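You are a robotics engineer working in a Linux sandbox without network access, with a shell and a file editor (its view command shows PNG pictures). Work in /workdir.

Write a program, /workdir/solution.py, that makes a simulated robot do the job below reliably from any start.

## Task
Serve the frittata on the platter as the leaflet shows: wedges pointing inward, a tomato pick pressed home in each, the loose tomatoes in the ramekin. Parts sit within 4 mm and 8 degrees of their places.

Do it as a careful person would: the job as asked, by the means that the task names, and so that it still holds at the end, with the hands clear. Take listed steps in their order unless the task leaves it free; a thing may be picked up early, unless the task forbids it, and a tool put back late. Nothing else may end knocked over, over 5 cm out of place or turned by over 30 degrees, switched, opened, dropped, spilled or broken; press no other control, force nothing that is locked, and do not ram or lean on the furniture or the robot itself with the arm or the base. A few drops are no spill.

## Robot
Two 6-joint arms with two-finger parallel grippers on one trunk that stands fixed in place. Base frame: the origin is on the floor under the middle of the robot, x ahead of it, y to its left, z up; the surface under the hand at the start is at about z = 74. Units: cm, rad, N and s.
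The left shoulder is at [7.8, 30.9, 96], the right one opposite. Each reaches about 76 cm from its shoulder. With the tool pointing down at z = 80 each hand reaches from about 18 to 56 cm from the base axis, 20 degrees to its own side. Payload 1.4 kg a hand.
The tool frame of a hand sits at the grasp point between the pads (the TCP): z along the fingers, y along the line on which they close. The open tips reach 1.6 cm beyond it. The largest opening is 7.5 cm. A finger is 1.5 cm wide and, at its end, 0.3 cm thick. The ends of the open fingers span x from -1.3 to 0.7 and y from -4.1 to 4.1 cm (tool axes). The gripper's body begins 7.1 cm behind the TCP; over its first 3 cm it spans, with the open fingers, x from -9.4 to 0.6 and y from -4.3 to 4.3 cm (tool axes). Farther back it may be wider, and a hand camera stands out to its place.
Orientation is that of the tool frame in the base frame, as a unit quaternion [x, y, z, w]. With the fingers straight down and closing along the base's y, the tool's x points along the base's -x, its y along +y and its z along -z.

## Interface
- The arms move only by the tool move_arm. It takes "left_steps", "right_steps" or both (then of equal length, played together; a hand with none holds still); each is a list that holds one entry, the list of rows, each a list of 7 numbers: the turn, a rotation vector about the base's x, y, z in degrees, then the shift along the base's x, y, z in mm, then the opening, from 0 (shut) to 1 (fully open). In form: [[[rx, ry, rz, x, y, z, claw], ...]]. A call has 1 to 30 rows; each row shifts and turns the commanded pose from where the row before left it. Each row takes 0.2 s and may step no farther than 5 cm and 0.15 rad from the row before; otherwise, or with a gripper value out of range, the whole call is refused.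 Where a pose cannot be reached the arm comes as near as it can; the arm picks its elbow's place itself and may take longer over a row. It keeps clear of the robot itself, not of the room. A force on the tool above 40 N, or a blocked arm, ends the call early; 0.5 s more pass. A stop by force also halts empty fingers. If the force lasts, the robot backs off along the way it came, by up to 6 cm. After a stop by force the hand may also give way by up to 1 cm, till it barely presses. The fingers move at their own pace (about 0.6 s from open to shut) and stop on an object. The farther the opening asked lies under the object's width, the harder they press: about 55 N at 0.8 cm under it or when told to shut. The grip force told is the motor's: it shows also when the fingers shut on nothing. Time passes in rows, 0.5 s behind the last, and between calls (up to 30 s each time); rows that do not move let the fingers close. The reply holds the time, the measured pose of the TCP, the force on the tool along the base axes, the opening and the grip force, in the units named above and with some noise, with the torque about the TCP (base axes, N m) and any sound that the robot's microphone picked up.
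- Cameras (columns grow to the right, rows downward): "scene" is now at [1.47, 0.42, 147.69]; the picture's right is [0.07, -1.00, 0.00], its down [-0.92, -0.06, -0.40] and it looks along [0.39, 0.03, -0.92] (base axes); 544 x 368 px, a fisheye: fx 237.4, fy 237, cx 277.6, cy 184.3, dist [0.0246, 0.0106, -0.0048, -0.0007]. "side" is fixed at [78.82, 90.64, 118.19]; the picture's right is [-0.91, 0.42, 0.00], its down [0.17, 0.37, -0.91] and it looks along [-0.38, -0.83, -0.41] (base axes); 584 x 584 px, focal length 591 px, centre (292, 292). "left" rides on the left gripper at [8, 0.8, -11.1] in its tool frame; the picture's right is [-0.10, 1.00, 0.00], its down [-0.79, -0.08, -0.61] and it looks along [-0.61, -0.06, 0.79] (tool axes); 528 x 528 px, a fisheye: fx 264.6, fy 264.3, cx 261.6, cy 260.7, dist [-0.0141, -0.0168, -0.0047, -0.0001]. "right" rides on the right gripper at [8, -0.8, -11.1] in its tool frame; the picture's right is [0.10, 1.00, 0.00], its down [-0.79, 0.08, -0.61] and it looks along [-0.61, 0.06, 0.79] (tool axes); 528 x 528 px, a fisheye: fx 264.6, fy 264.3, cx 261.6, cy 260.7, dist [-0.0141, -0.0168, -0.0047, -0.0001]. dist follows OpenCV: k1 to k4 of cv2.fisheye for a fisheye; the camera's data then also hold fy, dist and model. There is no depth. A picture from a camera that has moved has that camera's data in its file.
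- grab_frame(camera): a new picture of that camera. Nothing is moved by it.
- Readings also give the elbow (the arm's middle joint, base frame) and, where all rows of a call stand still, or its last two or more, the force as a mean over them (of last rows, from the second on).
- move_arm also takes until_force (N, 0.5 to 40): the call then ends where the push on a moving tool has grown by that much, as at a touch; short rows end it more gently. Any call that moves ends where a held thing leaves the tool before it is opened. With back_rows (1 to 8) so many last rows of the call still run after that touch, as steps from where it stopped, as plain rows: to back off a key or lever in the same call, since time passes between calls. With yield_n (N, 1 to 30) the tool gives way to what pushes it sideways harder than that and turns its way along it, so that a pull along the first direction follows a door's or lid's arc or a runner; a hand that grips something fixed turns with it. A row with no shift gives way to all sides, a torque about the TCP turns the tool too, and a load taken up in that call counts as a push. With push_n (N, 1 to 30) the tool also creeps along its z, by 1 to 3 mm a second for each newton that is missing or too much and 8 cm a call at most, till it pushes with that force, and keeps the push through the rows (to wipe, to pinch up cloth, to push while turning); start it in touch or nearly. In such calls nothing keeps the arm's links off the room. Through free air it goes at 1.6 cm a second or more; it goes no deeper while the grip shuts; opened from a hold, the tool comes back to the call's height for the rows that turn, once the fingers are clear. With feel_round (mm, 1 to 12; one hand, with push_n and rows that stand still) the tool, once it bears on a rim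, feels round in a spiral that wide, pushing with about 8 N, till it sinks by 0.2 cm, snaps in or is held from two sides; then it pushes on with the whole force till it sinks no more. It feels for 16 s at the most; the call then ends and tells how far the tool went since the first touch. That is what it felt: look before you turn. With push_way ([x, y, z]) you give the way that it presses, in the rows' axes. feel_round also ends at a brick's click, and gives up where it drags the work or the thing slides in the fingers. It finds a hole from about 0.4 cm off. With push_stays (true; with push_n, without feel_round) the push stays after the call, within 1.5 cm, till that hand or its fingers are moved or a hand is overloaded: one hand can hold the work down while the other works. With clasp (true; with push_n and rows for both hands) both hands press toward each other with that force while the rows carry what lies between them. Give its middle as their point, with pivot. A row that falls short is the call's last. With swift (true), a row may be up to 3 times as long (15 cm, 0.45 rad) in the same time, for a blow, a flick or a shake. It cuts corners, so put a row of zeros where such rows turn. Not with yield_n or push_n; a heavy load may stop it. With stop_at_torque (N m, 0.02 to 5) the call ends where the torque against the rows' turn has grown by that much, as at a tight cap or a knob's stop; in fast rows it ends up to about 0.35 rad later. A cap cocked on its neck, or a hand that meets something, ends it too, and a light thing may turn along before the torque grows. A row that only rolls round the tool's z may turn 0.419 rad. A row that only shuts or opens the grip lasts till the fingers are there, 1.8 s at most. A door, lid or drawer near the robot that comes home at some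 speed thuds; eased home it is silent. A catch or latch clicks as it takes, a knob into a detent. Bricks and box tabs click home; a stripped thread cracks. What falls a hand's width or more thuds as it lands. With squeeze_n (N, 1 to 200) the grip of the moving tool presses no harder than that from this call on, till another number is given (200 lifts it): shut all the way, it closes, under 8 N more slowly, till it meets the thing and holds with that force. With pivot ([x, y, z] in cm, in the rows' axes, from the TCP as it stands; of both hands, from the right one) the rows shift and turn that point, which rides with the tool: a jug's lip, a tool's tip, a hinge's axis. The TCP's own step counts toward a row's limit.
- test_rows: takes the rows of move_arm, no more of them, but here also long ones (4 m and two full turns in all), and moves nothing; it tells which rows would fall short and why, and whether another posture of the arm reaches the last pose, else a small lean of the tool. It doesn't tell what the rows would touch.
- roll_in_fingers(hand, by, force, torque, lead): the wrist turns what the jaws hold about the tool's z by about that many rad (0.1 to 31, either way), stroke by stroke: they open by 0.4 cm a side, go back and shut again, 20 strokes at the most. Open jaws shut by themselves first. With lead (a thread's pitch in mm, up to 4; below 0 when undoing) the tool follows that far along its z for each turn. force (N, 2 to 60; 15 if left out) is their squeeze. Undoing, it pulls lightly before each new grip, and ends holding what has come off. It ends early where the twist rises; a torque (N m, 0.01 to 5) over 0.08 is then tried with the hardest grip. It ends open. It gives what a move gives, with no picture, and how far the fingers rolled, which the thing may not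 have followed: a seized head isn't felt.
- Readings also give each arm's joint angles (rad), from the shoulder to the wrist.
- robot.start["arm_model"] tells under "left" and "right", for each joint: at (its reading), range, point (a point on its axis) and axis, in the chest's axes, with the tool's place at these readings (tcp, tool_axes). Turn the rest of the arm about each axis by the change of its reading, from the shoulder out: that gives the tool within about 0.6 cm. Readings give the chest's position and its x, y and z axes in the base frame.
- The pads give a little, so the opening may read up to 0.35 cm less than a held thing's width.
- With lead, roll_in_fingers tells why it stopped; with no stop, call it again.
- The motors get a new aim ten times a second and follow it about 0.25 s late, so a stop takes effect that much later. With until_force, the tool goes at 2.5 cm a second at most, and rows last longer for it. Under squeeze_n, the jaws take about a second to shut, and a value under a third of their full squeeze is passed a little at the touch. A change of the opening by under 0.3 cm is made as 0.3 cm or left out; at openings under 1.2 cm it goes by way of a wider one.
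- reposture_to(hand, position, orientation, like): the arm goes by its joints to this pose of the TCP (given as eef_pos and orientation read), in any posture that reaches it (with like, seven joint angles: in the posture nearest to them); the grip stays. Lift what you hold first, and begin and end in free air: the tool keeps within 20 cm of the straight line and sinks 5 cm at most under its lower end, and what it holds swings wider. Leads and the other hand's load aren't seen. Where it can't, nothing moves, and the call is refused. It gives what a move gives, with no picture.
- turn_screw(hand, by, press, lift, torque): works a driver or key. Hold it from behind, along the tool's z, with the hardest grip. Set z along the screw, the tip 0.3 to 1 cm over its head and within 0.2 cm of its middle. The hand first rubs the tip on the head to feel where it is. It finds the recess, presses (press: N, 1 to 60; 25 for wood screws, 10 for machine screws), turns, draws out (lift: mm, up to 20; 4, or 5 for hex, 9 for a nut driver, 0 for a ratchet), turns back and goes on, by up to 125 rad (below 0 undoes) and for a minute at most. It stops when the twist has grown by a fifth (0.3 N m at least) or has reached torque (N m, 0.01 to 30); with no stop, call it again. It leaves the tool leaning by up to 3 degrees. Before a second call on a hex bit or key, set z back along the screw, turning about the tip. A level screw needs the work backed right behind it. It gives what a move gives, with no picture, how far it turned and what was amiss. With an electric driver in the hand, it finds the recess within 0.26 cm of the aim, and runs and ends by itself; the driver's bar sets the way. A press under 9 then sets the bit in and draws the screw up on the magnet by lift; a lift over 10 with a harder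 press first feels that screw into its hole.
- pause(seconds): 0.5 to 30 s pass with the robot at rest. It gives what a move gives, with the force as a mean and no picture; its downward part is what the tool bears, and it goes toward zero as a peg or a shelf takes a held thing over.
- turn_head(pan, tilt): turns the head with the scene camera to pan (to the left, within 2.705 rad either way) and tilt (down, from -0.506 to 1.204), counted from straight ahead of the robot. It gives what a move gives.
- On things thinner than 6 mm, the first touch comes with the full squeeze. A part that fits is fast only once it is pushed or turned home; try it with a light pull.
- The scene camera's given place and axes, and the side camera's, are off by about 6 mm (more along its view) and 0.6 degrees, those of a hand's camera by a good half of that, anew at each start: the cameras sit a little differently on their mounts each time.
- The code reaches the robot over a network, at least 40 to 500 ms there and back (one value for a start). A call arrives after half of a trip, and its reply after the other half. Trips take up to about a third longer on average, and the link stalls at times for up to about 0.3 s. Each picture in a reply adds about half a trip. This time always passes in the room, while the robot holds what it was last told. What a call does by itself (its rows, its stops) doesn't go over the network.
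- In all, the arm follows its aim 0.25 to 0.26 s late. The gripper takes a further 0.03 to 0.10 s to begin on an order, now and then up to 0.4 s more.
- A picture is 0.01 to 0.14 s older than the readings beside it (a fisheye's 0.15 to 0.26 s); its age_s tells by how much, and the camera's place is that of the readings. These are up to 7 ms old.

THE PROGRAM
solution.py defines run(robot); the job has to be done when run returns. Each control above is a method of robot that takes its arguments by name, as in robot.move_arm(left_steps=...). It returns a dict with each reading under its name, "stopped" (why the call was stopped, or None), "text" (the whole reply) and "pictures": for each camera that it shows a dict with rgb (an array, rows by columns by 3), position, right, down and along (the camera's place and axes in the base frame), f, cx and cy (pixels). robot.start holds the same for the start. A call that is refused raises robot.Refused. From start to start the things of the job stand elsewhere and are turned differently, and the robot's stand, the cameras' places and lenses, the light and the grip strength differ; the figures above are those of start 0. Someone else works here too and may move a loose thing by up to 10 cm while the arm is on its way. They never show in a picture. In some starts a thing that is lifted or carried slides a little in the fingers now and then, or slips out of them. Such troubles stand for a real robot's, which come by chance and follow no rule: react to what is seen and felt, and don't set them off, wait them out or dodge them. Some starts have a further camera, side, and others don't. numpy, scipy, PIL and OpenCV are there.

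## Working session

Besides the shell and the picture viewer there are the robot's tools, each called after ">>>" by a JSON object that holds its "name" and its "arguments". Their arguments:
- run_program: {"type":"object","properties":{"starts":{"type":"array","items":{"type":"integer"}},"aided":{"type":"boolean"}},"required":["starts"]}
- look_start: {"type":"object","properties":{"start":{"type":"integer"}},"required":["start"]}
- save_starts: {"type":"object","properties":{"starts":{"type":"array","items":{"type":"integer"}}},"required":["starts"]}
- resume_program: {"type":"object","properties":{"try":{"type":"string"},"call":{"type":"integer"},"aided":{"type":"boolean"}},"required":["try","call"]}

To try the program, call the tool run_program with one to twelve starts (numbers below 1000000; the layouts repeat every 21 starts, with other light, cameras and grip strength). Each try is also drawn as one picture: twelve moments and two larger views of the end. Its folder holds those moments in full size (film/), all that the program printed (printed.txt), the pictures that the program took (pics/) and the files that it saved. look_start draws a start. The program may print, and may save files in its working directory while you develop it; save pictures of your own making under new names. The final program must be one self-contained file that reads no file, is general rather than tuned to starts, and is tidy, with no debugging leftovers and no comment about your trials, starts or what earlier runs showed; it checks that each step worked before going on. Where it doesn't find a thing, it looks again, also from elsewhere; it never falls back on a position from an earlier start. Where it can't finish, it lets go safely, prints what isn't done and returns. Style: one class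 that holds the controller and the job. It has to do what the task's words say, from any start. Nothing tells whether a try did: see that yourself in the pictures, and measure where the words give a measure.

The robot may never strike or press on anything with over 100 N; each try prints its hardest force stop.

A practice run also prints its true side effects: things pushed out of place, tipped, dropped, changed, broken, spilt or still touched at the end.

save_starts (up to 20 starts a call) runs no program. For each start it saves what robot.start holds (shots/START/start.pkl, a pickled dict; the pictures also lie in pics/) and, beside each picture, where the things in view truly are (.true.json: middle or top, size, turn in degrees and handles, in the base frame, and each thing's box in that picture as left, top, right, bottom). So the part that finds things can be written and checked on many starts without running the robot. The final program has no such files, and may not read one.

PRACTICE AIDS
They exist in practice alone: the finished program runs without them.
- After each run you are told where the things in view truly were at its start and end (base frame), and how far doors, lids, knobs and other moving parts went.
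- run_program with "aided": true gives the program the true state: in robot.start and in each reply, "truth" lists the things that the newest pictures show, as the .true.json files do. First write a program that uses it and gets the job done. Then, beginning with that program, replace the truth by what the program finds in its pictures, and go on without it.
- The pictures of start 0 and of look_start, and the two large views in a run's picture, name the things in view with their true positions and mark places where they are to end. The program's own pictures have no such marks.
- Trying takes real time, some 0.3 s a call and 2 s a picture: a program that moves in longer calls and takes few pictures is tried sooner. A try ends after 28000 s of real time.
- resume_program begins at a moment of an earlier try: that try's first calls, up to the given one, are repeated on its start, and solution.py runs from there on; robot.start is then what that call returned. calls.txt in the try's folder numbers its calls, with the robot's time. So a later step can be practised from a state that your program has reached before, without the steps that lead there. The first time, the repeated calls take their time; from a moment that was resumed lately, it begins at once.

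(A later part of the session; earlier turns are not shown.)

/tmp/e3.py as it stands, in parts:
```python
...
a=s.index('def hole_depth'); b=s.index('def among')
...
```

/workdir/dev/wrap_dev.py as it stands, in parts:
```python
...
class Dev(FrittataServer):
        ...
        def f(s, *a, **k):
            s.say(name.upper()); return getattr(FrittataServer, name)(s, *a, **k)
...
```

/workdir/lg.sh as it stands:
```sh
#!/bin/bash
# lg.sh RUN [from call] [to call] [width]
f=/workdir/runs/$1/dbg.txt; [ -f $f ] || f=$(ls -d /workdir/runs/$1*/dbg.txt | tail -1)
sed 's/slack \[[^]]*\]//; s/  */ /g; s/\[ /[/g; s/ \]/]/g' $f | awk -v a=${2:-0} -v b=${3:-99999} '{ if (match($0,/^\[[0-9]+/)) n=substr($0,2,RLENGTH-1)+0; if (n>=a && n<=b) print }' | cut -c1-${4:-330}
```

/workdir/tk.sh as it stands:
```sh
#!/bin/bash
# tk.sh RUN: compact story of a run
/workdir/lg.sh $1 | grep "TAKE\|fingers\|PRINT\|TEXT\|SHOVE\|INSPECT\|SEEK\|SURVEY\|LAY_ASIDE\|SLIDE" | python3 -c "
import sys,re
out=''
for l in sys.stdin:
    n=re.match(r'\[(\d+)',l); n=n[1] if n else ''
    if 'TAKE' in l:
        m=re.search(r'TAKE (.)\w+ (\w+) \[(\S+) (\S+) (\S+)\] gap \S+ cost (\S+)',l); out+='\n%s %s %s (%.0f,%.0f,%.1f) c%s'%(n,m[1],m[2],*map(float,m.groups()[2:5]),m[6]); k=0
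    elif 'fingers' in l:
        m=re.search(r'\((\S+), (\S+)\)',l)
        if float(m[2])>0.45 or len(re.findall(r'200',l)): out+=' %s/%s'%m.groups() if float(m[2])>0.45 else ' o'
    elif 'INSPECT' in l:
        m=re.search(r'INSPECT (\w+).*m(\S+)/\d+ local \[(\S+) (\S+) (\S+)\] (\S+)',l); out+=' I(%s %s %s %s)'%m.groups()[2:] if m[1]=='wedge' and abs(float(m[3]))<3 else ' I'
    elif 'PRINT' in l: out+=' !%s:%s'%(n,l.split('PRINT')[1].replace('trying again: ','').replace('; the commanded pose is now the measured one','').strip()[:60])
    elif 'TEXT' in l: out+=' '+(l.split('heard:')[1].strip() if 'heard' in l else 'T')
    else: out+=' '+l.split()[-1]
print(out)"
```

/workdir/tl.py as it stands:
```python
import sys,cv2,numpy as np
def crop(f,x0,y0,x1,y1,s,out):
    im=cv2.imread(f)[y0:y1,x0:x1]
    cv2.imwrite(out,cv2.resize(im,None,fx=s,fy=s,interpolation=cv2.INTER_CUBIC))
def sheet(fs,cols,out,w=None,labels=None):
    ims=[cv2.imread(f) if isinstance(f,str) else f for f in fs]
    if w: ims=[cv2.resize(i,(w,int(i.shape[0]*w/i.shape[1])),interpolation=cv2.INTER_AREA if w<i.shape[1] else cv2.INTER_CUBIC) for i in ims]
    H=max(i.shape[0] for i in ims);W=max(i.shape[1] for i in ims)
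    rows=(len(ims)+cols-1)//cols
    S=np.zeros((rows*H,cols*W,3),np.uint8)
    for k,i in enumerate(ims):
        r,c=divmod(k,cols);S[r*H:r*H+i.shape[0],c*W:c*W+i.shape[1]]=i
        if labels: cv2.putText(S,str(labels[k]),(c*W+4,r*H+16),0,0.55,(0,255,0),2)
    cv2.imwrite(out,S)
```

>>> {"name": "resume_program", "arguments": {"try": "069_start100", "call": 328, "aided": true}}

```text
start 100: the program ran to its end; ended at 2664 s after 712 calls; force stops 0; side effects: none; picture: runs/072_start100/film.png
truly, at the start (base frame, cm): serving platter middle [56.5, -4.0, 74.8], turned -90.0 degrees; salad ramekin middle [67.7, -25.4, 75.7], turned -174.0 degrees; salad tomato middle [65.4, -33.3, 75.2], turned -99.0 degrees; salad tomato middle [73.8, -33.8, 75.2], turned 43.0 degrees; salad tomato middle [46.8, -28.2, 75.8], turned 82.0 degrees; salad tomato middle [33.9, -33.6, 75.2], turned 12.0 degrees; frittata wedge middle [54.3, 39.8, 75.4], turned -151.0 degrees; frittata wedge middle [38.3, 25.4, 75.3], turned 95.0 degrees; frittata wedge middle [33.8, 9.2, 75.3], turned -1.0 degrees; frittata wedge middle [68.2, 25.8, 76.5], turned -73.0 degrees; frittata wedge middle [62.1, 42.5, 75.3], turned -88.0 degrees; frittata wedge middle [63.0, 16.5, 76.5], turned -177.0 degrees; tomato pick middle [43.2, -46.2, 75.2], turned 79.0 degrees; tomato pick middle [25.7, -41.4, 75.2], turned 36.0 degrees; tomato pick middle [28.5, -12.2, 75.2], turned -48.0 degrees; tomato pick middle [53.5, -43.1, 75.2], turned 59.0 degrees
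truly, at the end (base frame, cm): serving platter middle [42.5, -3.9, 74.8], turned -89.0 degrees; salad ramekin middle [42.4, -3.9, 76.5], turned -159.0 degrees; salad tomato middle [42.5, -1.7, 76.4], turned -5.0 degrees; salad tomato middle [42.7, -5.7, 76.4], turned 111.0 degrees; salad tomato middle [44.4, -3.9, 76.4], turned 96.0 degrees; salad tomato middle [40.7, -3.8, 76.4], turned 99.0 degrees; frittata wedge middle [31.3, 53.7, 75.3], turned 11.0 degrees; frittata wedge middle [50.2, -8.3, 76.1], turned -30.0 degrees; frittata wedge middle [42.5, -13.0, 76.1], turned -89.0 degrees; frittata wedge middle [68.2, 25.8, 76.5], turned -73.0 degrees; frittata wedge middle [62.1, 42.5, 75.3], turned -88.0 degrees; frittata wedge middle [63.0, 16.5, 76.5], turned -177.0 degrees; tomato pick middle [43.2, -46.2, 75.2], turned 79.0 degrees; tomato pick middle [25.7, -41.4, 75.2], turned 36.0 degrees; tomato pick middle [53.5, -43.1, 75.2], turned 59.0 degrees; tomato pick middle [29.6, -26.9, 75.2], turned -77.0 degrees
calls 1040 [1, 4, 1] 0 real 2070
```

```bash
cd /workdir; ./lg.sh 072_start100 380 9999 200 | grep -v "settle\|fingers\|obs\|SET_DOWN\|LAY_ASIDE\|RECOVER"
```

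```text
[384 924s] INSPECT wedge d [0. -0.01 -0.23 -0.02 0. 0.01] m0.96/400 local [38.37 7.52 -0.78] 165 platter [42.3 -3.6 74.] 1.0 elev [85, 60, 56, 52] OVERTURNED hole -0.41
[384 924s] INSPECT wedge d [0.02 -0.01 -0.19 -0.03 -0.01 0.02] m0.96/400 local [38.37 7.52 -0.78] 165 platter [42.3 -3.6 74.] 1.0 elev [] OVERTURNED hole 0.00
[384 924s] TAKE left wedge [33.95 43.71 75.32] gap 6.4 cost 2.1 ybt [76. -0. 42.] at [3.29 -0. -0.1] I
[394 942s] release [31. 52. 76.92] -174.5 gap 6.0 cost 3.6
[397 954s] release [31. 52. 76.92] -174.5 gap 6.0 cost 2.2
[403 966s] ERR the wedge is not where it was
[403 966s] SEEK
[410 986s] LOOP 3 [30.96 49.65 75.3] true [31.1, 49.4, 75.3] -168.0/180
[423 1020s] INSPECT wedge d [-0.03 0.04 0. -0.23 -0.01 0.02] m0.94/400 local [44.41 10.59 -0.77] 101 platter [42.3 -3.6 74.] 1.0 elev [77, 65, 42, 55] OVERTURNED hole -0.44
[423 1020s] INSPECT wedge d [-0.04 0.03 0.26 -0.18 0.04 0.03] m0.94/400 local [44.41 10.59 -0.77] 101 platter [42.3 -3.6 74.] 1.0 elev [] OVERTURNED hole 0.00
[423 1020s] SHOVE
[432 1053s] SEEK
[438 1065s] LOOP 4 [30.12 50.86 75.3] true [30.3, 50.6, 75.3] -147.0/180
[451 1102s] INSPECT wedge d [-0.02 0.01 -0.25 -0.21 -0.06 0.02] m0.95/400 local [45.62 11.45 -0.77] 122 platter [42.3 -3.6 74.] 1.0 elev [78, 64, 42, 55] OVERTURNED hole -0.44
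[451 1102s] INSPECT wedge d [-0.03 0.03 0.2 -0.22 0.02 0.03] m0.95/400 local [45.62 11.45 -0.77] 122 platter [42.3 -3.6 74.] 1.0 elev [] OVERTURNED hole 0.00
[451 1102s] SHOVE
[462 1140s] SEEK
[469 1155s] LOOP 5 [28.89 51.72 75.3] true [29.1, 51.5, 75.3] -124.0/180
[483 1191s] INSPECT wedge d [0. -0. -0.04 -0.15 -0.05 0.03] m0.97/400 local [46.51 12.6 -0.76] 145 platter [42.3 -3.6 74.] 1.0 elev [86, 63, 52, 55] OVERTURNED hole -0.46
[483 1191s] INSPECT wedge d [-0.01 -0. 0.3 -0.16 0.04 0.04] m0.97/400 local [46.51 12.6 -0.76] 145 platter [42.3 -3.6 74.] 1.0 elev [] OVERTURNED hole 0.00
[483 1191s] TAKE left wedge [28.73 51.76 75.34] gap 5.0 cost 11.5 ybt [66. -0. 38.] at [-0.06 -0. 0.3] I
[494 1216s] release [31. 52. 76.92] -178.2 gap 5.2 cost 3.0
[498 1235s] release [31. 52. 76.92] -163.2 gap 4.6 cost 3.0
[505 1249s] ERR the wedge is not where it was
[505 1249s] SEEK
[513 1271s] LOOP 6 [31.54 49.84 75.3] true [31.7, 49.6, 75.3] -156.0/180
[526 1309s] INSPECT wedge d [-0.01 0.03 -0.07 -0.18 0.01 0.03] m0.94/400 local [44.56 10.02 -0.76] 113 platter [42.3 -3.6 74.] 1.0 elev [77, 64, 42, 55] OVERTURNED hole -0.43
[526 1309s] INSPECT wedge d [-0.03 0.04 0.22 -0.19 0.02 0.04] m0.94/400 local [44.56 10.02 -0.76] 113 platter [42.3 -3.6 74.] 1.0 elev [] OVERTURNED hole 0.00
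[526 1309s] SHOVE
[535 1342s] SEEK
[542 1356s] LOOP 7 [30.38 50.89 75.3] true [30.6, 50.6, 75.3] -135.0/180
[555 1392s] INSPECT wedge d [0.01 -0.02 -0.03 -0.24 -0.04 0.03] m0.97/400 local [45.64 11.17 -0.77] 134 platter [42.3 -3.6 74.] 1.0 elev [78, 64, 42, 55] OVERTURNED hole -0.43
[555 1392s] INSPECT wedge d [-0.01 -0. 0.24 -0.21 0.02 0.03] m0.97/400 local [45.64 11.17 -0.77] 134 platter [42.3 -3.6 74.] 1.0 elev [] OVERTURNED hole 0.00
[555 1392s] TAKE left wedge [30.17 50.91 75.33] gap 4.6 cost 14.3 ybt [55. -0. 42.] at [-1.05 -0. 0.3] I
[565 1415s] release [31. 52. 76.92] -175.1 gap 4.1 cost 3.0
[568 1429s] release [31. 52. 76.92] -175.1 gap 4.1 cost 2.0
[576 1446s] ERR the wedge is not where it was
[576 1446s] SEEK
[584 1467s] LOOP 8 [31.22 50. 75.3] true [31.4, 49.7, 75.3] -167.0/180
[597 1503s] INSPECT wedge d [-0.02 0.02 -0.04 -0.17 0.04 0.02] m0.94/400 local [44.75 10.35 -0.77] 102 platter [42.3 -3.6 74.] 1.0 elev [77, 65, 42, 55] OVERTURNED hole -0.43
[597 1503s] INSPECT wedge d [-0.03 0.02 0.11 -0.2 0.04 0.03] m0.94/400 local [44.75 10.35 -0.77] 102 platter [42.3 -3.6 74.] 1.0 elev [] OVERTURNED hole 0.00
[597 1503s] SHOVE
[607 1536s] SEEK
[614 1550s] LOOP 9 [30.31 51.22 75.3] true [30.5, 50.9, 75.3] -146.0/180
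[627 1586s] INSPECT wedge d [-0.02 -0. -0.18 -0.24 -0.03 0.02] m0.94/400 local [45.98 11.24 -0.77] 123 platter [42.3 -3.6 74.] 1.0 elev [78, 64, 43, 55] OVERTURNED hole -0.44
[627 1586s] INSPECT wedge d [-0.03 0.02 0.08 -0.2 0.02 0.03] m0.94/400 local [45.98 11.24 -0.77] 123 platter [42.3 -3.6 74.] 1.0 elev [] OVERTURNED hole 0.00
[627 1586s] SHOVE
[637 1622s] SEEK
[643 1637s] LOOP 10 [29.05 52.03 75.28] true [29.2, 51.8, 75.3] -124.0/180
[656 1674s] INSPECT wedge d [0.01 0.02 -0.03 -0.26 0.05 0.01] m0.95/400 local [46.91 12.59 -0.79] 145 platter [42.3 -3.6 74.] 1.0 elev [86, 55, 60, 53] OVERTURNED hole -0.44
[656 1674s] INSPECT wedge d [3.4 3.61 0.25 -0.32 0.13 0.04] m0.95/400 local [46.91 12.59 -0.79] 145 platter [42.3 -3.6 74.] 1.0 elev [] OVERTURNED hole 0.00
[656 1674s] TAKE left wedge [28.74 52.16 75.32] gap 5.0 cost 16.0 ybt [66. 0. 38.] at [-0.06 0. 0.3] I
[669 1706s] release [31. 52. 76.92] -164.0 gap 5.1 cost 3.4
 TEXT 671 left hand out of reach, approached as far as the arm can: row 9 (row 9: the arm would meet the robot's body; short by 0.6 cm and 0.052 rad)
[671 1717s] ERR a pose was out of reach
[671 1717s] release [31. 52. 79.35] -68.3 gap 5.1 cost 1.3
[674 1730s] release [31. 52. 79.35] -68.3 gap 5.1 cost 0.3
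[679 1742s] SEEK
[685 1754s] LOOP 11 [32.04 50.18 75.3] true [32.5, 49.7, 75.3] -77.0/180
[697 1779s] INSPECT wedge d [0.03 -0. -0.18 0.02 -0.01 0.01] m0.95/400 local [44.82 9.29 -0.79] -169 platter [42.3 -3.6 74.] 1.0 elev [85, 56, 60, 53] OVERTURNED hole -0.42
[697 1779s] INSPECT wedge d [0.03 0. -0.26 0.04 -0.05 0.01] m0.95/400 local [44.82 9.29 -0.79] -169 platter [42.3 -3.6 74.] 1.0 elev [] OVERTURNED hole 0.00
[697 1779s] TAKE left wedge [32.07 50.13 75.31] gap 6.4 cost 8.0 ybt [102. -0. 42.] at [3.29 -0. -0.1] I
[707 1798s] release [29. 52. 76.92] -113.4 gap 6.1 cost 4.5
[709 1804s] release [29. 52. 76.92] -113.4 gap 6.7 cost 4.1
[718 1823s] ERR the wedge is not where it was
[719 1826s] SEEK
[726 1844s] LOOP 12 [26.82 52.67 75.3] true [27.3, 52.2, 75.3] -121.0/180
[739 1873s] INSPECT wedge d [0.01 0.01 0.04 0.03 0.01 0.01] m0.94/400 local [47.43 14.54 -0.78] 149 platter [42.3 -3.6 74.] 1.0 elev [85, 56, 60, 41] OVERTURNED hole -0.48
[739 1873s] INSPECT wedge d [0.01 0.01 0.19 -0.04 -0.02 0.02] m0.94/400 local [47.43 14.54 -0.78] 149 platter [42.3 -3.6 74.] 1.0 elev [] OVERTURNED hole 0.00
[739 1873s] TAKE left wedge [26.78 52.64 75.32] gap 4.6 cost 17.4 ybt [70. 16. 51.] at [-1.48 0. 0.3] I
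[750 1896s] release [31. 52. 76.92] 155.0 gap 4.6 cost 1.6
[750 1896s] ERR no free way for the left arm
[751 1900s] release [31. 52. 76.92] 155.2 gap 4.6 cost 1.4
[754 1913s] release [31. 52. 76.92] 155.2 gap 4.6 cost 0.5
[760 1925s] ERR the wedge is not where it was
[760 1925s] SEEK
[768 1945s] LOOP 14 [30.23 50.17 75.3] true [30.4, 49.9, 75.3] 166.0/180
[781 1981s] INSPECT wedge d [-0.01 0.09 0.03 -0.18 -0. 0.02] m0.92/400 local [44.95 11.29 -0.77] 75 platter [42.3 -3.6 74.] 1.0 elev [77, 65, 42, 55] OVERTURNED hole -0.44
[781 1981s] INSPECT wedge d [-0.01 0.07 0.31 -0.16 0.05 0.03] m0.92/400 local [44.95 11.29 -0.77] 75 platter [42.3 -3.6 74.] 1.0 elev [] OVERTURNED hole 0.00
[781 1981s] TAKE left wedge [30.07 50.22 75.33] gap 5.0 cost 12.1 ybt [-14. -0. 38.] at [-0.06 -0. 0.3] I
[793 2015s] release [31. 52. 76.92] -157.6 gap 5.2 cost 3.7
[796 2026s] release [31. 52. 76.92] -157.6 gap 4.5 cost 3.3
[804 2043s] ERR the wedge is not where it was
[804 2043s] SEEK
[812 2064s] LOOP 15 [31.55 49.91 75.3] true [31.7, 49.6, 75.3] -150.0/180
[825 2101s] INSPECT wedge d [-0.01 0.01 -0.12 -0.18 0.07 0.02] m0.94/400 local [44.66 9.97 -0.77] 119 platter [42.3 -3.6 74.] 1.0 elev [77, 64, 42, 55] OVERTURNED hole -0.44
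[825 2101s] INSPECT wedge d [-0.02 0.03 -0.23 -0.16 0.04 0.03] m0.94/400 local [44.66 9.97 -0.77] 119 platter [42.3 -3.6 74.] 1.0 elev [] OVERTURNED hole 0.00
[825 2101s] SHOVE
[834 2134s] SEEK
[841 2148s] LOOP 16 [30.29 50.89 75.3] true [30.5, 50.7, 75.3] -128.0/180
[854 2184s] INSPECT wedge d [0.02 0.01 -0.05 -0.24 -0.03 0.03] m0.96/400 local [45.69 11.27 -0.76] 141 platter [42.3 -3.6 74.] 1.0 elev [78, 65, 42, 55] OVERTURNED hole -0.44
[854 2184s] INSPECT wedge d [-0.01 0.02 0.25 -0.22 0.07 0.04] m0.96/400 local [45.69 11.27 -0.76] 141 platter [42.3 -3.6 74.] 1.0 elev [] OVERTURNED hole 0.00
[854 2184s] TAKE left wedge [30.08 50.96 75.34] gap 5.0 cost 15.1 ybt [62. 0. 42.] at [-0.25 0. 0.3] I
[864 2207s] release [31. 52. 76.92] 178.0 gap 4.6 cost 2.8
[869 2229s] release [31. 52. 76.92] 178.0 gap 4.6 cost 1.8
[875 2241s] ERR the wedge is not where it was
[875 2241s] SEEK
[883 2262s] LOOP 17 [30.94 50.01 75.3] true [31.1, 49.7, 75.3] -174.0/180
[896 2299s] INSPECT wedge d [-0.02 0.05 -0.14 -0.2 -0.04 0.03] m0.94/400 local [44.75 10.57 -0.77] 95 platter [42.3 -3.6 74.] 1.0 elev [77, 65, 42, 55] OVERTURNED hole -0.44
[896 2299s] INSPECT wedge d [-0.03 0.05 0. -0.15 0.02 0.03] m0.94/400 local [44.75 10.57 -0.77] 95 platter [42.3 -3.6 74.] 1.0 elev [] OVERTURNED hole 0.00
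[896 2299s] SHOVE
[907 2337s] SEEK
[914 2352s] LOOP 18 [29.94 51.73 75.31] true [30.2, 51.5, 75.3] -143.0/180
[927 2387s] INSPECT wedge d [5.27 2.17 -0.1 -0.25 0.04 0.04] m0.94/400 local [46.54 11.56 -0.59] 126 platter [42.3 -3.6 74.] 1.0 elev [78, 64, 43, 55] OVERTURNED hole -0.44
[927 2387s] INSPECT wedge d [4.92 3.37 0.12 -0.17 0.07 0.2] m0.94/400 local [46.54 11.56 -0.59] 126 platter [42.3 -3.6 74.] 1.0 elev [] OVERTURNED hole 0.00
[927 2387s] TAKE left wedge [29.77 51.8 75.51] gap 5.5 cost 19.9 ybt [47. -24. -22.] at [-0.09 0. 0.3] I
[941 2421s] release [31. 52. 76.92] 141.5 gap 3.6 cost 1.6
[944 2430s] release [31. 52. 76.92] 141.5 gap 3.6 cost 0.7
[951 2444s] ERR the wedge is not where it was
[952 2447s] SEEK
[958 2460s] LOOP 19 [31.53 53.5 75.3] true [31.8, 53.2, 75.3] 136.0/180
[971 2496s] INSPECT wedge d [-0.05 0.08 0.12 -0.15 -0.03 0.02] m0.94/400 local [48.21 9.85 -0.78] 45 platter [42.3 -3.6 74.] 1.0 elev [78, 57, 55, 42] OVERTURNED hole -0.46
[971 2496s] INSPECT wedge d [-0.02 0.1 -0.14 -0.09 0. 0.03] m0.94/400 local [48.21 9.85 -0.78] 45 platter [42.3 -3.6 74.] 1.0 elev [] OVERTURNED hole 0.00
[971 2496s] TAKE left wedge [31.45 53.5 75.33] gap 6.4 cost 8.6 ybt [136. 0. 8.] at [3.82 -0. -0.1] I
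[982 2519s] release [31. 52. 76.92] -7.9 gap 6.6 cost 2.8
[985 2530s] release [31. 52. 76.92] -7.9 gap 6.6 cost 1.3
[992 2545s] LOOP 20 [31. 52. 76.92] side true [31.9, 53.8, 75.3] -1.0/180
[997 2562s] HOLE [np.float64(-0.10594239098753101), np.float64(-0.28404848443005826)] False [0.03 0.99 0.13] m0.73
[997 2562s] TAKE left wedge [31.49 54.16 75.45] gap 4.4 cost 11.6 ybt [10. 8. 42.] at [2.1 -0.7 -0.] 
[1001 2573s] INSPECT wedge d [0. 0. 0. 0. 0. 0.] m0.36/200 local [48.87 9.8 -0.66] -93 platter [42.3 -3.6 74.] 1.0 elev [85, 58] OVERTURNED hole 0.00
[1001 2573s] ERR the wedge is not where it was
[1001 2573s] SEEK
[1008 2593s] LOOP 21 [31.51 54.18 75.58] true [31.9, 53.8, 75.3] -1.0/180
[1020 2618s] INSPECT wedge d [0.02 0.02 -0.09 0.02 -0.01 0.01] m0.94/400 local [48.95 9.91 -0.79] -92 platter [42.3 -3.6 74.] 1.0 elev [86, 56, 61, 53] OVERTURNED hole -0.42
[1020 2618s] INSPECT wedge d [-1.92 -0.43 -0.08 -0.13 0.07 -0.26] m0.94/400 local [48.95 9.91 -0.79] -92 platter [42.3 -3.6 74.] 1.0 elev [] OVERTURNED hole 0.00
[1020 2618s] TAKE left wedge [31.38 54.25 75.31] gap 6.4 cost 10.9 ybt [-11. 0. 15.] at [3.95 -0. -0.1] I
[1031 2642s] release [31. 52. 76.92] 4.0 gap 6.0 cost 3.0
[1034 2652s] release [31. 52. 76.92] 4.0 gap 6.0 cost 2.1
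[1040 2664s] ERR the wedge is not where it was
```

```bash
cd /workdir; cat runs/068_start31/printed.txt | head -30; ls runs/068_start31 runs/068_start31/film; grep -c . runs/068_start31/calls.txt; grep -n -i "true \[.*/\(9[0-9]\|8[0-9]\|1[0-9][0-9]\)$" runs/0[56]*/dbg.txt | grep "| wedge" | awk -F: '{print $1}' | sort | uniq -c
```

```text
trying again: the hand is not on the rim
trying again: the hand is not on the rim
trying again: the hand is not on the rim
trying again: the wedge is not where it was
trying again: the wedge is not where it was
trying again: the wedge is not where it was
trying again: the wedge is not where it was
trying again: the pick missed the hole
trying again: the pick missed the hole
trying again: the pick missed the hole
trying again: the pick missed the hole
trying again: the pick missed the hole
trying again: the pick missed the hole
trying again: the pick missed the hole
trying again: the pick missed the hole
trying again: the pick missed the hole
trying again: the pick missed the hole
trying again: the pick missed the hole
trying again: the pick missed the hole
trying again: the pick missed the hole
trying again: the pick missed the hole
not in place: pick (1 of 6)
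runs/068_start31:
calls.txt
film
film.png
pics
printed.txt
solution.py

runs/068_start31/film:
00_0s.png
01_113s.png
02_288s.png
03_694s.png
04_1205s.png
05_1648s.png
06_2504s.png
07_3250s.png
08_3996s.png
09_4914s.png
10_5740s.png
11_6926s.png
2763
      2 runs/051_start35/dbg.txt
      6 runs/051_start37/dbg.txt
      9 runs/069_start100/dbg.txt
      2 runs/069_start31/dbg.txt
      3 runs/069_start33/dbg.txt
```

```bash
cd /workdir; grep -n "wedge" runs/069_start31/dbg.txt | grep -i "/\(9[0-9]\|8[0-9]\|1[0-9][0-9]\)$" | cut -c1-220; ./tk.sh 069_start31 | head -60; ls runs/068_start31/pics | head -5
```

```text
348:[498 1242s]   obs r slack [-1.02  0.57  2.94  2.   -2.68  1.86] | wedge [49.74  7.16 76.1 ] 34.3 d[-0.61 -0.62 -0.56  0.03 -0.03  0.03] m0.88/96 true [49.3, 6.6, 76.1] 35.0/0 | HELD [0.24 0.09 0.86] at [50.89  7.7  8
350:[500 1246s]   obs r slack [-0.87  0.06  3.03  1.71 -2.06  2.75] | wedge [49.75  7.15 76.09] 34.1 d[-0.02  0.02 -0.17  0.01 -0.01 -0.01] m0.83/95 true [49.3, 6.6, 76.1] 35.0/0 | HELD [0.23 0.1  0.86] at [50.87  7.9  8
 SURVEY
48 l wedge (34,1,75.3) c1.5 T 5.06/2.8 4.83/11.8 LAY_ASIDE
71 l wedge (35,13,75.3) c1.5 4.95/6.6 4.83/11.0 LAY_ASIDE
92 r pick (30,-10,75.2) c1.6 2.35/2.6 LAY_ASIDE SLIDE_PLATTER 0.44/28.4 T !127:the hand is not on the rim SLIDE_PLATTER 0.39/27.8 T !146:the hand is not on the rim SLIDE_PLATTER 0.44/28.1
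165 r ramekin (81,-26,74.0) c5.8 I
169 r ramekin (81,-26,74.0) c5.6 0.55/8.1 0.51/22.8 I
199 r tomato (37,-19,75.2) c0.0 2.32/2.1
217 r tomato (67,-16,75.2) c0.1 I
222 r tomato (67,-16,75.2) c0.1 2.32/2.2
240 r tomato (35,-28,75.2) c0.0 2.32/1.9
257 r tomato (22,-27,75.2) c0.4 2.32/2.5
278 l wedge (39,32,75.3) c1.2 T 5.06/2.9 4.83/12.8 I(-0.17 0.01 -0.02 -0)
306 l wedge (31,22,75.3) c2.6 4.92/6.0 4.83/11.6 I(0.03 -0.01 0.01 -0)
330 l wedge (33,50,75.3) c2.4 4.9/3.9 4.76/9.6 I(-0.02 0.23 -0. 0)
361 l wedge (57,28,76.5) c1.2 4.92/6.3 4.83/10.5 I(-0.16 -0.14 -0. -0)
385 l wedge (55,39,76.5) c0.4 I
389 l wedge (55,39,76.5) c0.4 4.92/5.8 4.83/10.7 I(0.02 -0.01 -0. 1)
412 l wedge (69,41,76.2) c3.5 I
416 l wedge (69,41,76.2) c3.3 3.66/0.7 T 3.47/7.0 3.4/12.9 LAY_ASIDE
439 l wedge (33,52,76.5) c1.5 I !447:the wedge has shifted
447 l wedge (33,52,76.2) c2.8 4.92/6.0 4.83/10.6 I(-0.09 -0.01 0.02 -1)
473 r pick (35,-38,75.2) c1.6 2.35/2.5 2.19/20.6 snap I(0.18 -0.12 -0.02 -0)
519 l wedge (50,7,76.1) c2.5 !524:the wedge is not where it was SEEK
530 r pick (52,7,78.8) c3.3 I
536 l wedge (51,6,76.1) c4.0 I(0.18 -1.51 -0.02 -4)
542 r wedge (51,6,76.1) c4.0 3.66/1.1 T 3.2/33.7 3.31/13.0 I(0.35 0.01 -0.01 2)
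568 l wedge (50,8,76.1) c5.5 T 4.78/8.1 4.71/12.7 I(-0.01 0.15 -0.03 -0)
593 r pick (67,-36,75.2) c2.6 2.35/2.3 2.19/20.4 snap I(0.01 -0.1 -0.01 0)
645 r pick (65,-22,75.2) c3.4 2.35/2.5 2.16/20.3 snap I(0.1 -0. -0.02 -1)
692 r pick (48,-21,75.2) c3.9 2.35/2.3 2.19/20.4 snap I(-0.16 -0.03 -0.02 1)
751 r pick (53,-41,75.2) c1.4 2.35/1.9 LAY_ASIDE
770 r pick (35,-38,75.2) c0.1 2.35/2.6 2.19/20.7 snap I(0.24 -0.11 -0.01 -0)
812 l wedge (43,-7,76.1) c2.5 T 3.66/2.7 3.52/9.2 I(0.01 -0.01 -0.01 -0) SHOVE I SHOVE SEEK
859 r pick (52,-14,75.2) c5.8 T 2.35/3.1 LAY_ASIDE
877 r pick (35,-22,75.2) c1.6 2.35/2.3 2.19/20.6 snap I(-0.13 0.03 -0.02 2) I !929:the frittata is served
000_left.json
000_left.png
000_right.json
000_right.png
000_scene.json
```

View /workdir/runs/068_start31/film.png

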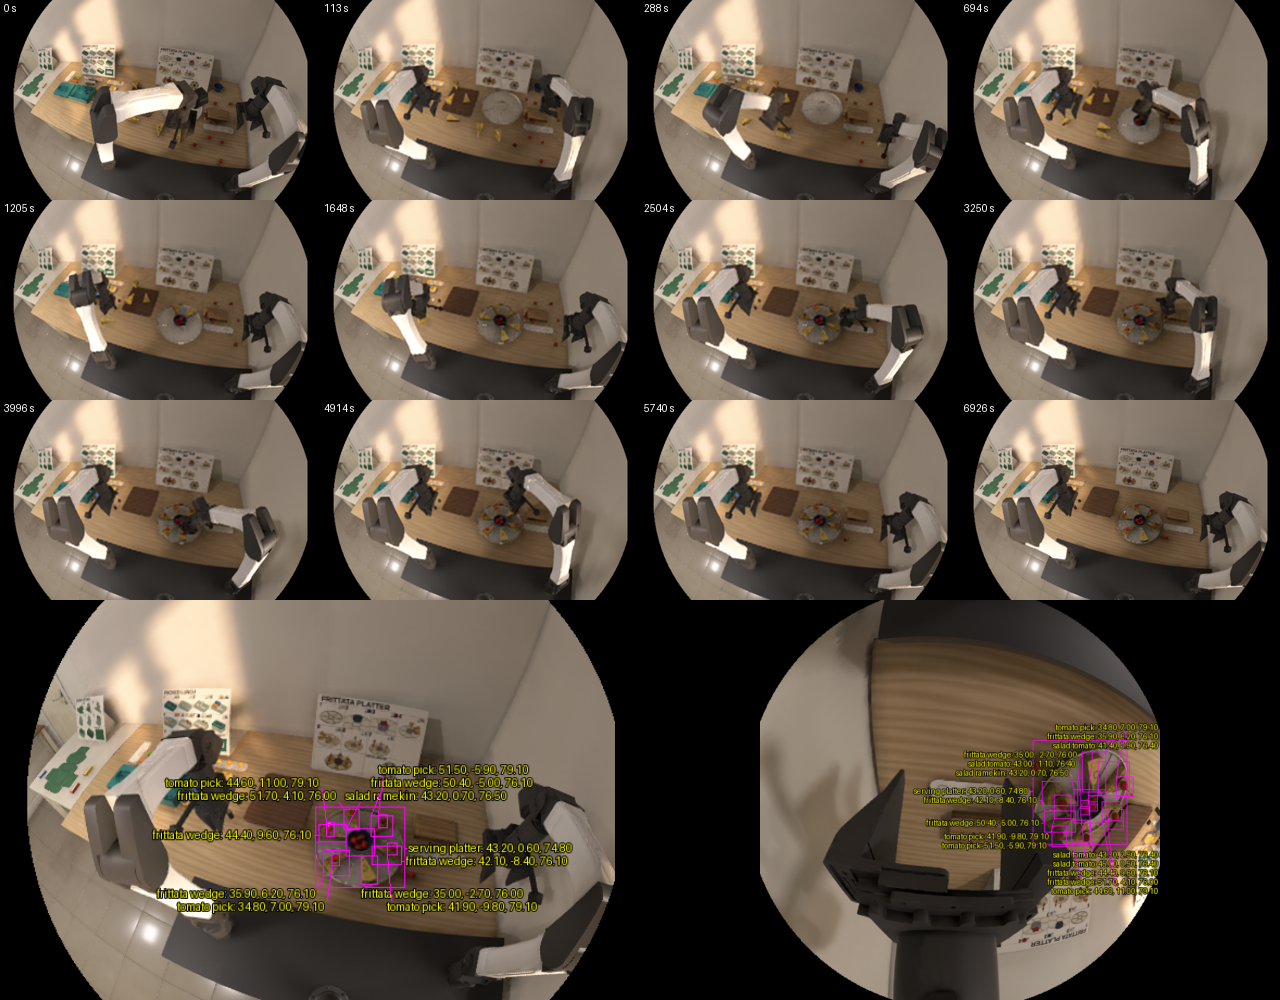

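```bash
cd /workdir; python - <<'EOF'
import glob,json,re
from tl import sheet
calls=[l.split() for l in open('runs/068_start31/calls.txt')]
g=[c for c in calls if c[-1]=='grab_frame']
F=sorted(glob.glob('runs/068_start31/pics/*.png'))
print(len(g),len(F),F[3:8])
F=[f for f in F if not f.split('/')[-1].startswith('000_')]
F.sort(key=lambda f:int(f.split('/')[-1].split('_')[0]))
sel=[(f,c) for f,c in zip(F,g) if 1080<float(c[1])<1700]
print(len(sel))
sheet([f for f,c in sel][:48],8,'v/a.png',w=240,labels=[c[0]+' '+c[1] for f,c in sel][:48])
EOF
```

```text
619 623 ['runs/068_start31/pics/000_side.png', 'runs/068_start31/pics/006_left.png', 'runs/068_start31/pics/009_left.png', 'runs/068_start31/pics/012_left.png', 'runs/068_start31/pics/014_left.png']
59
```

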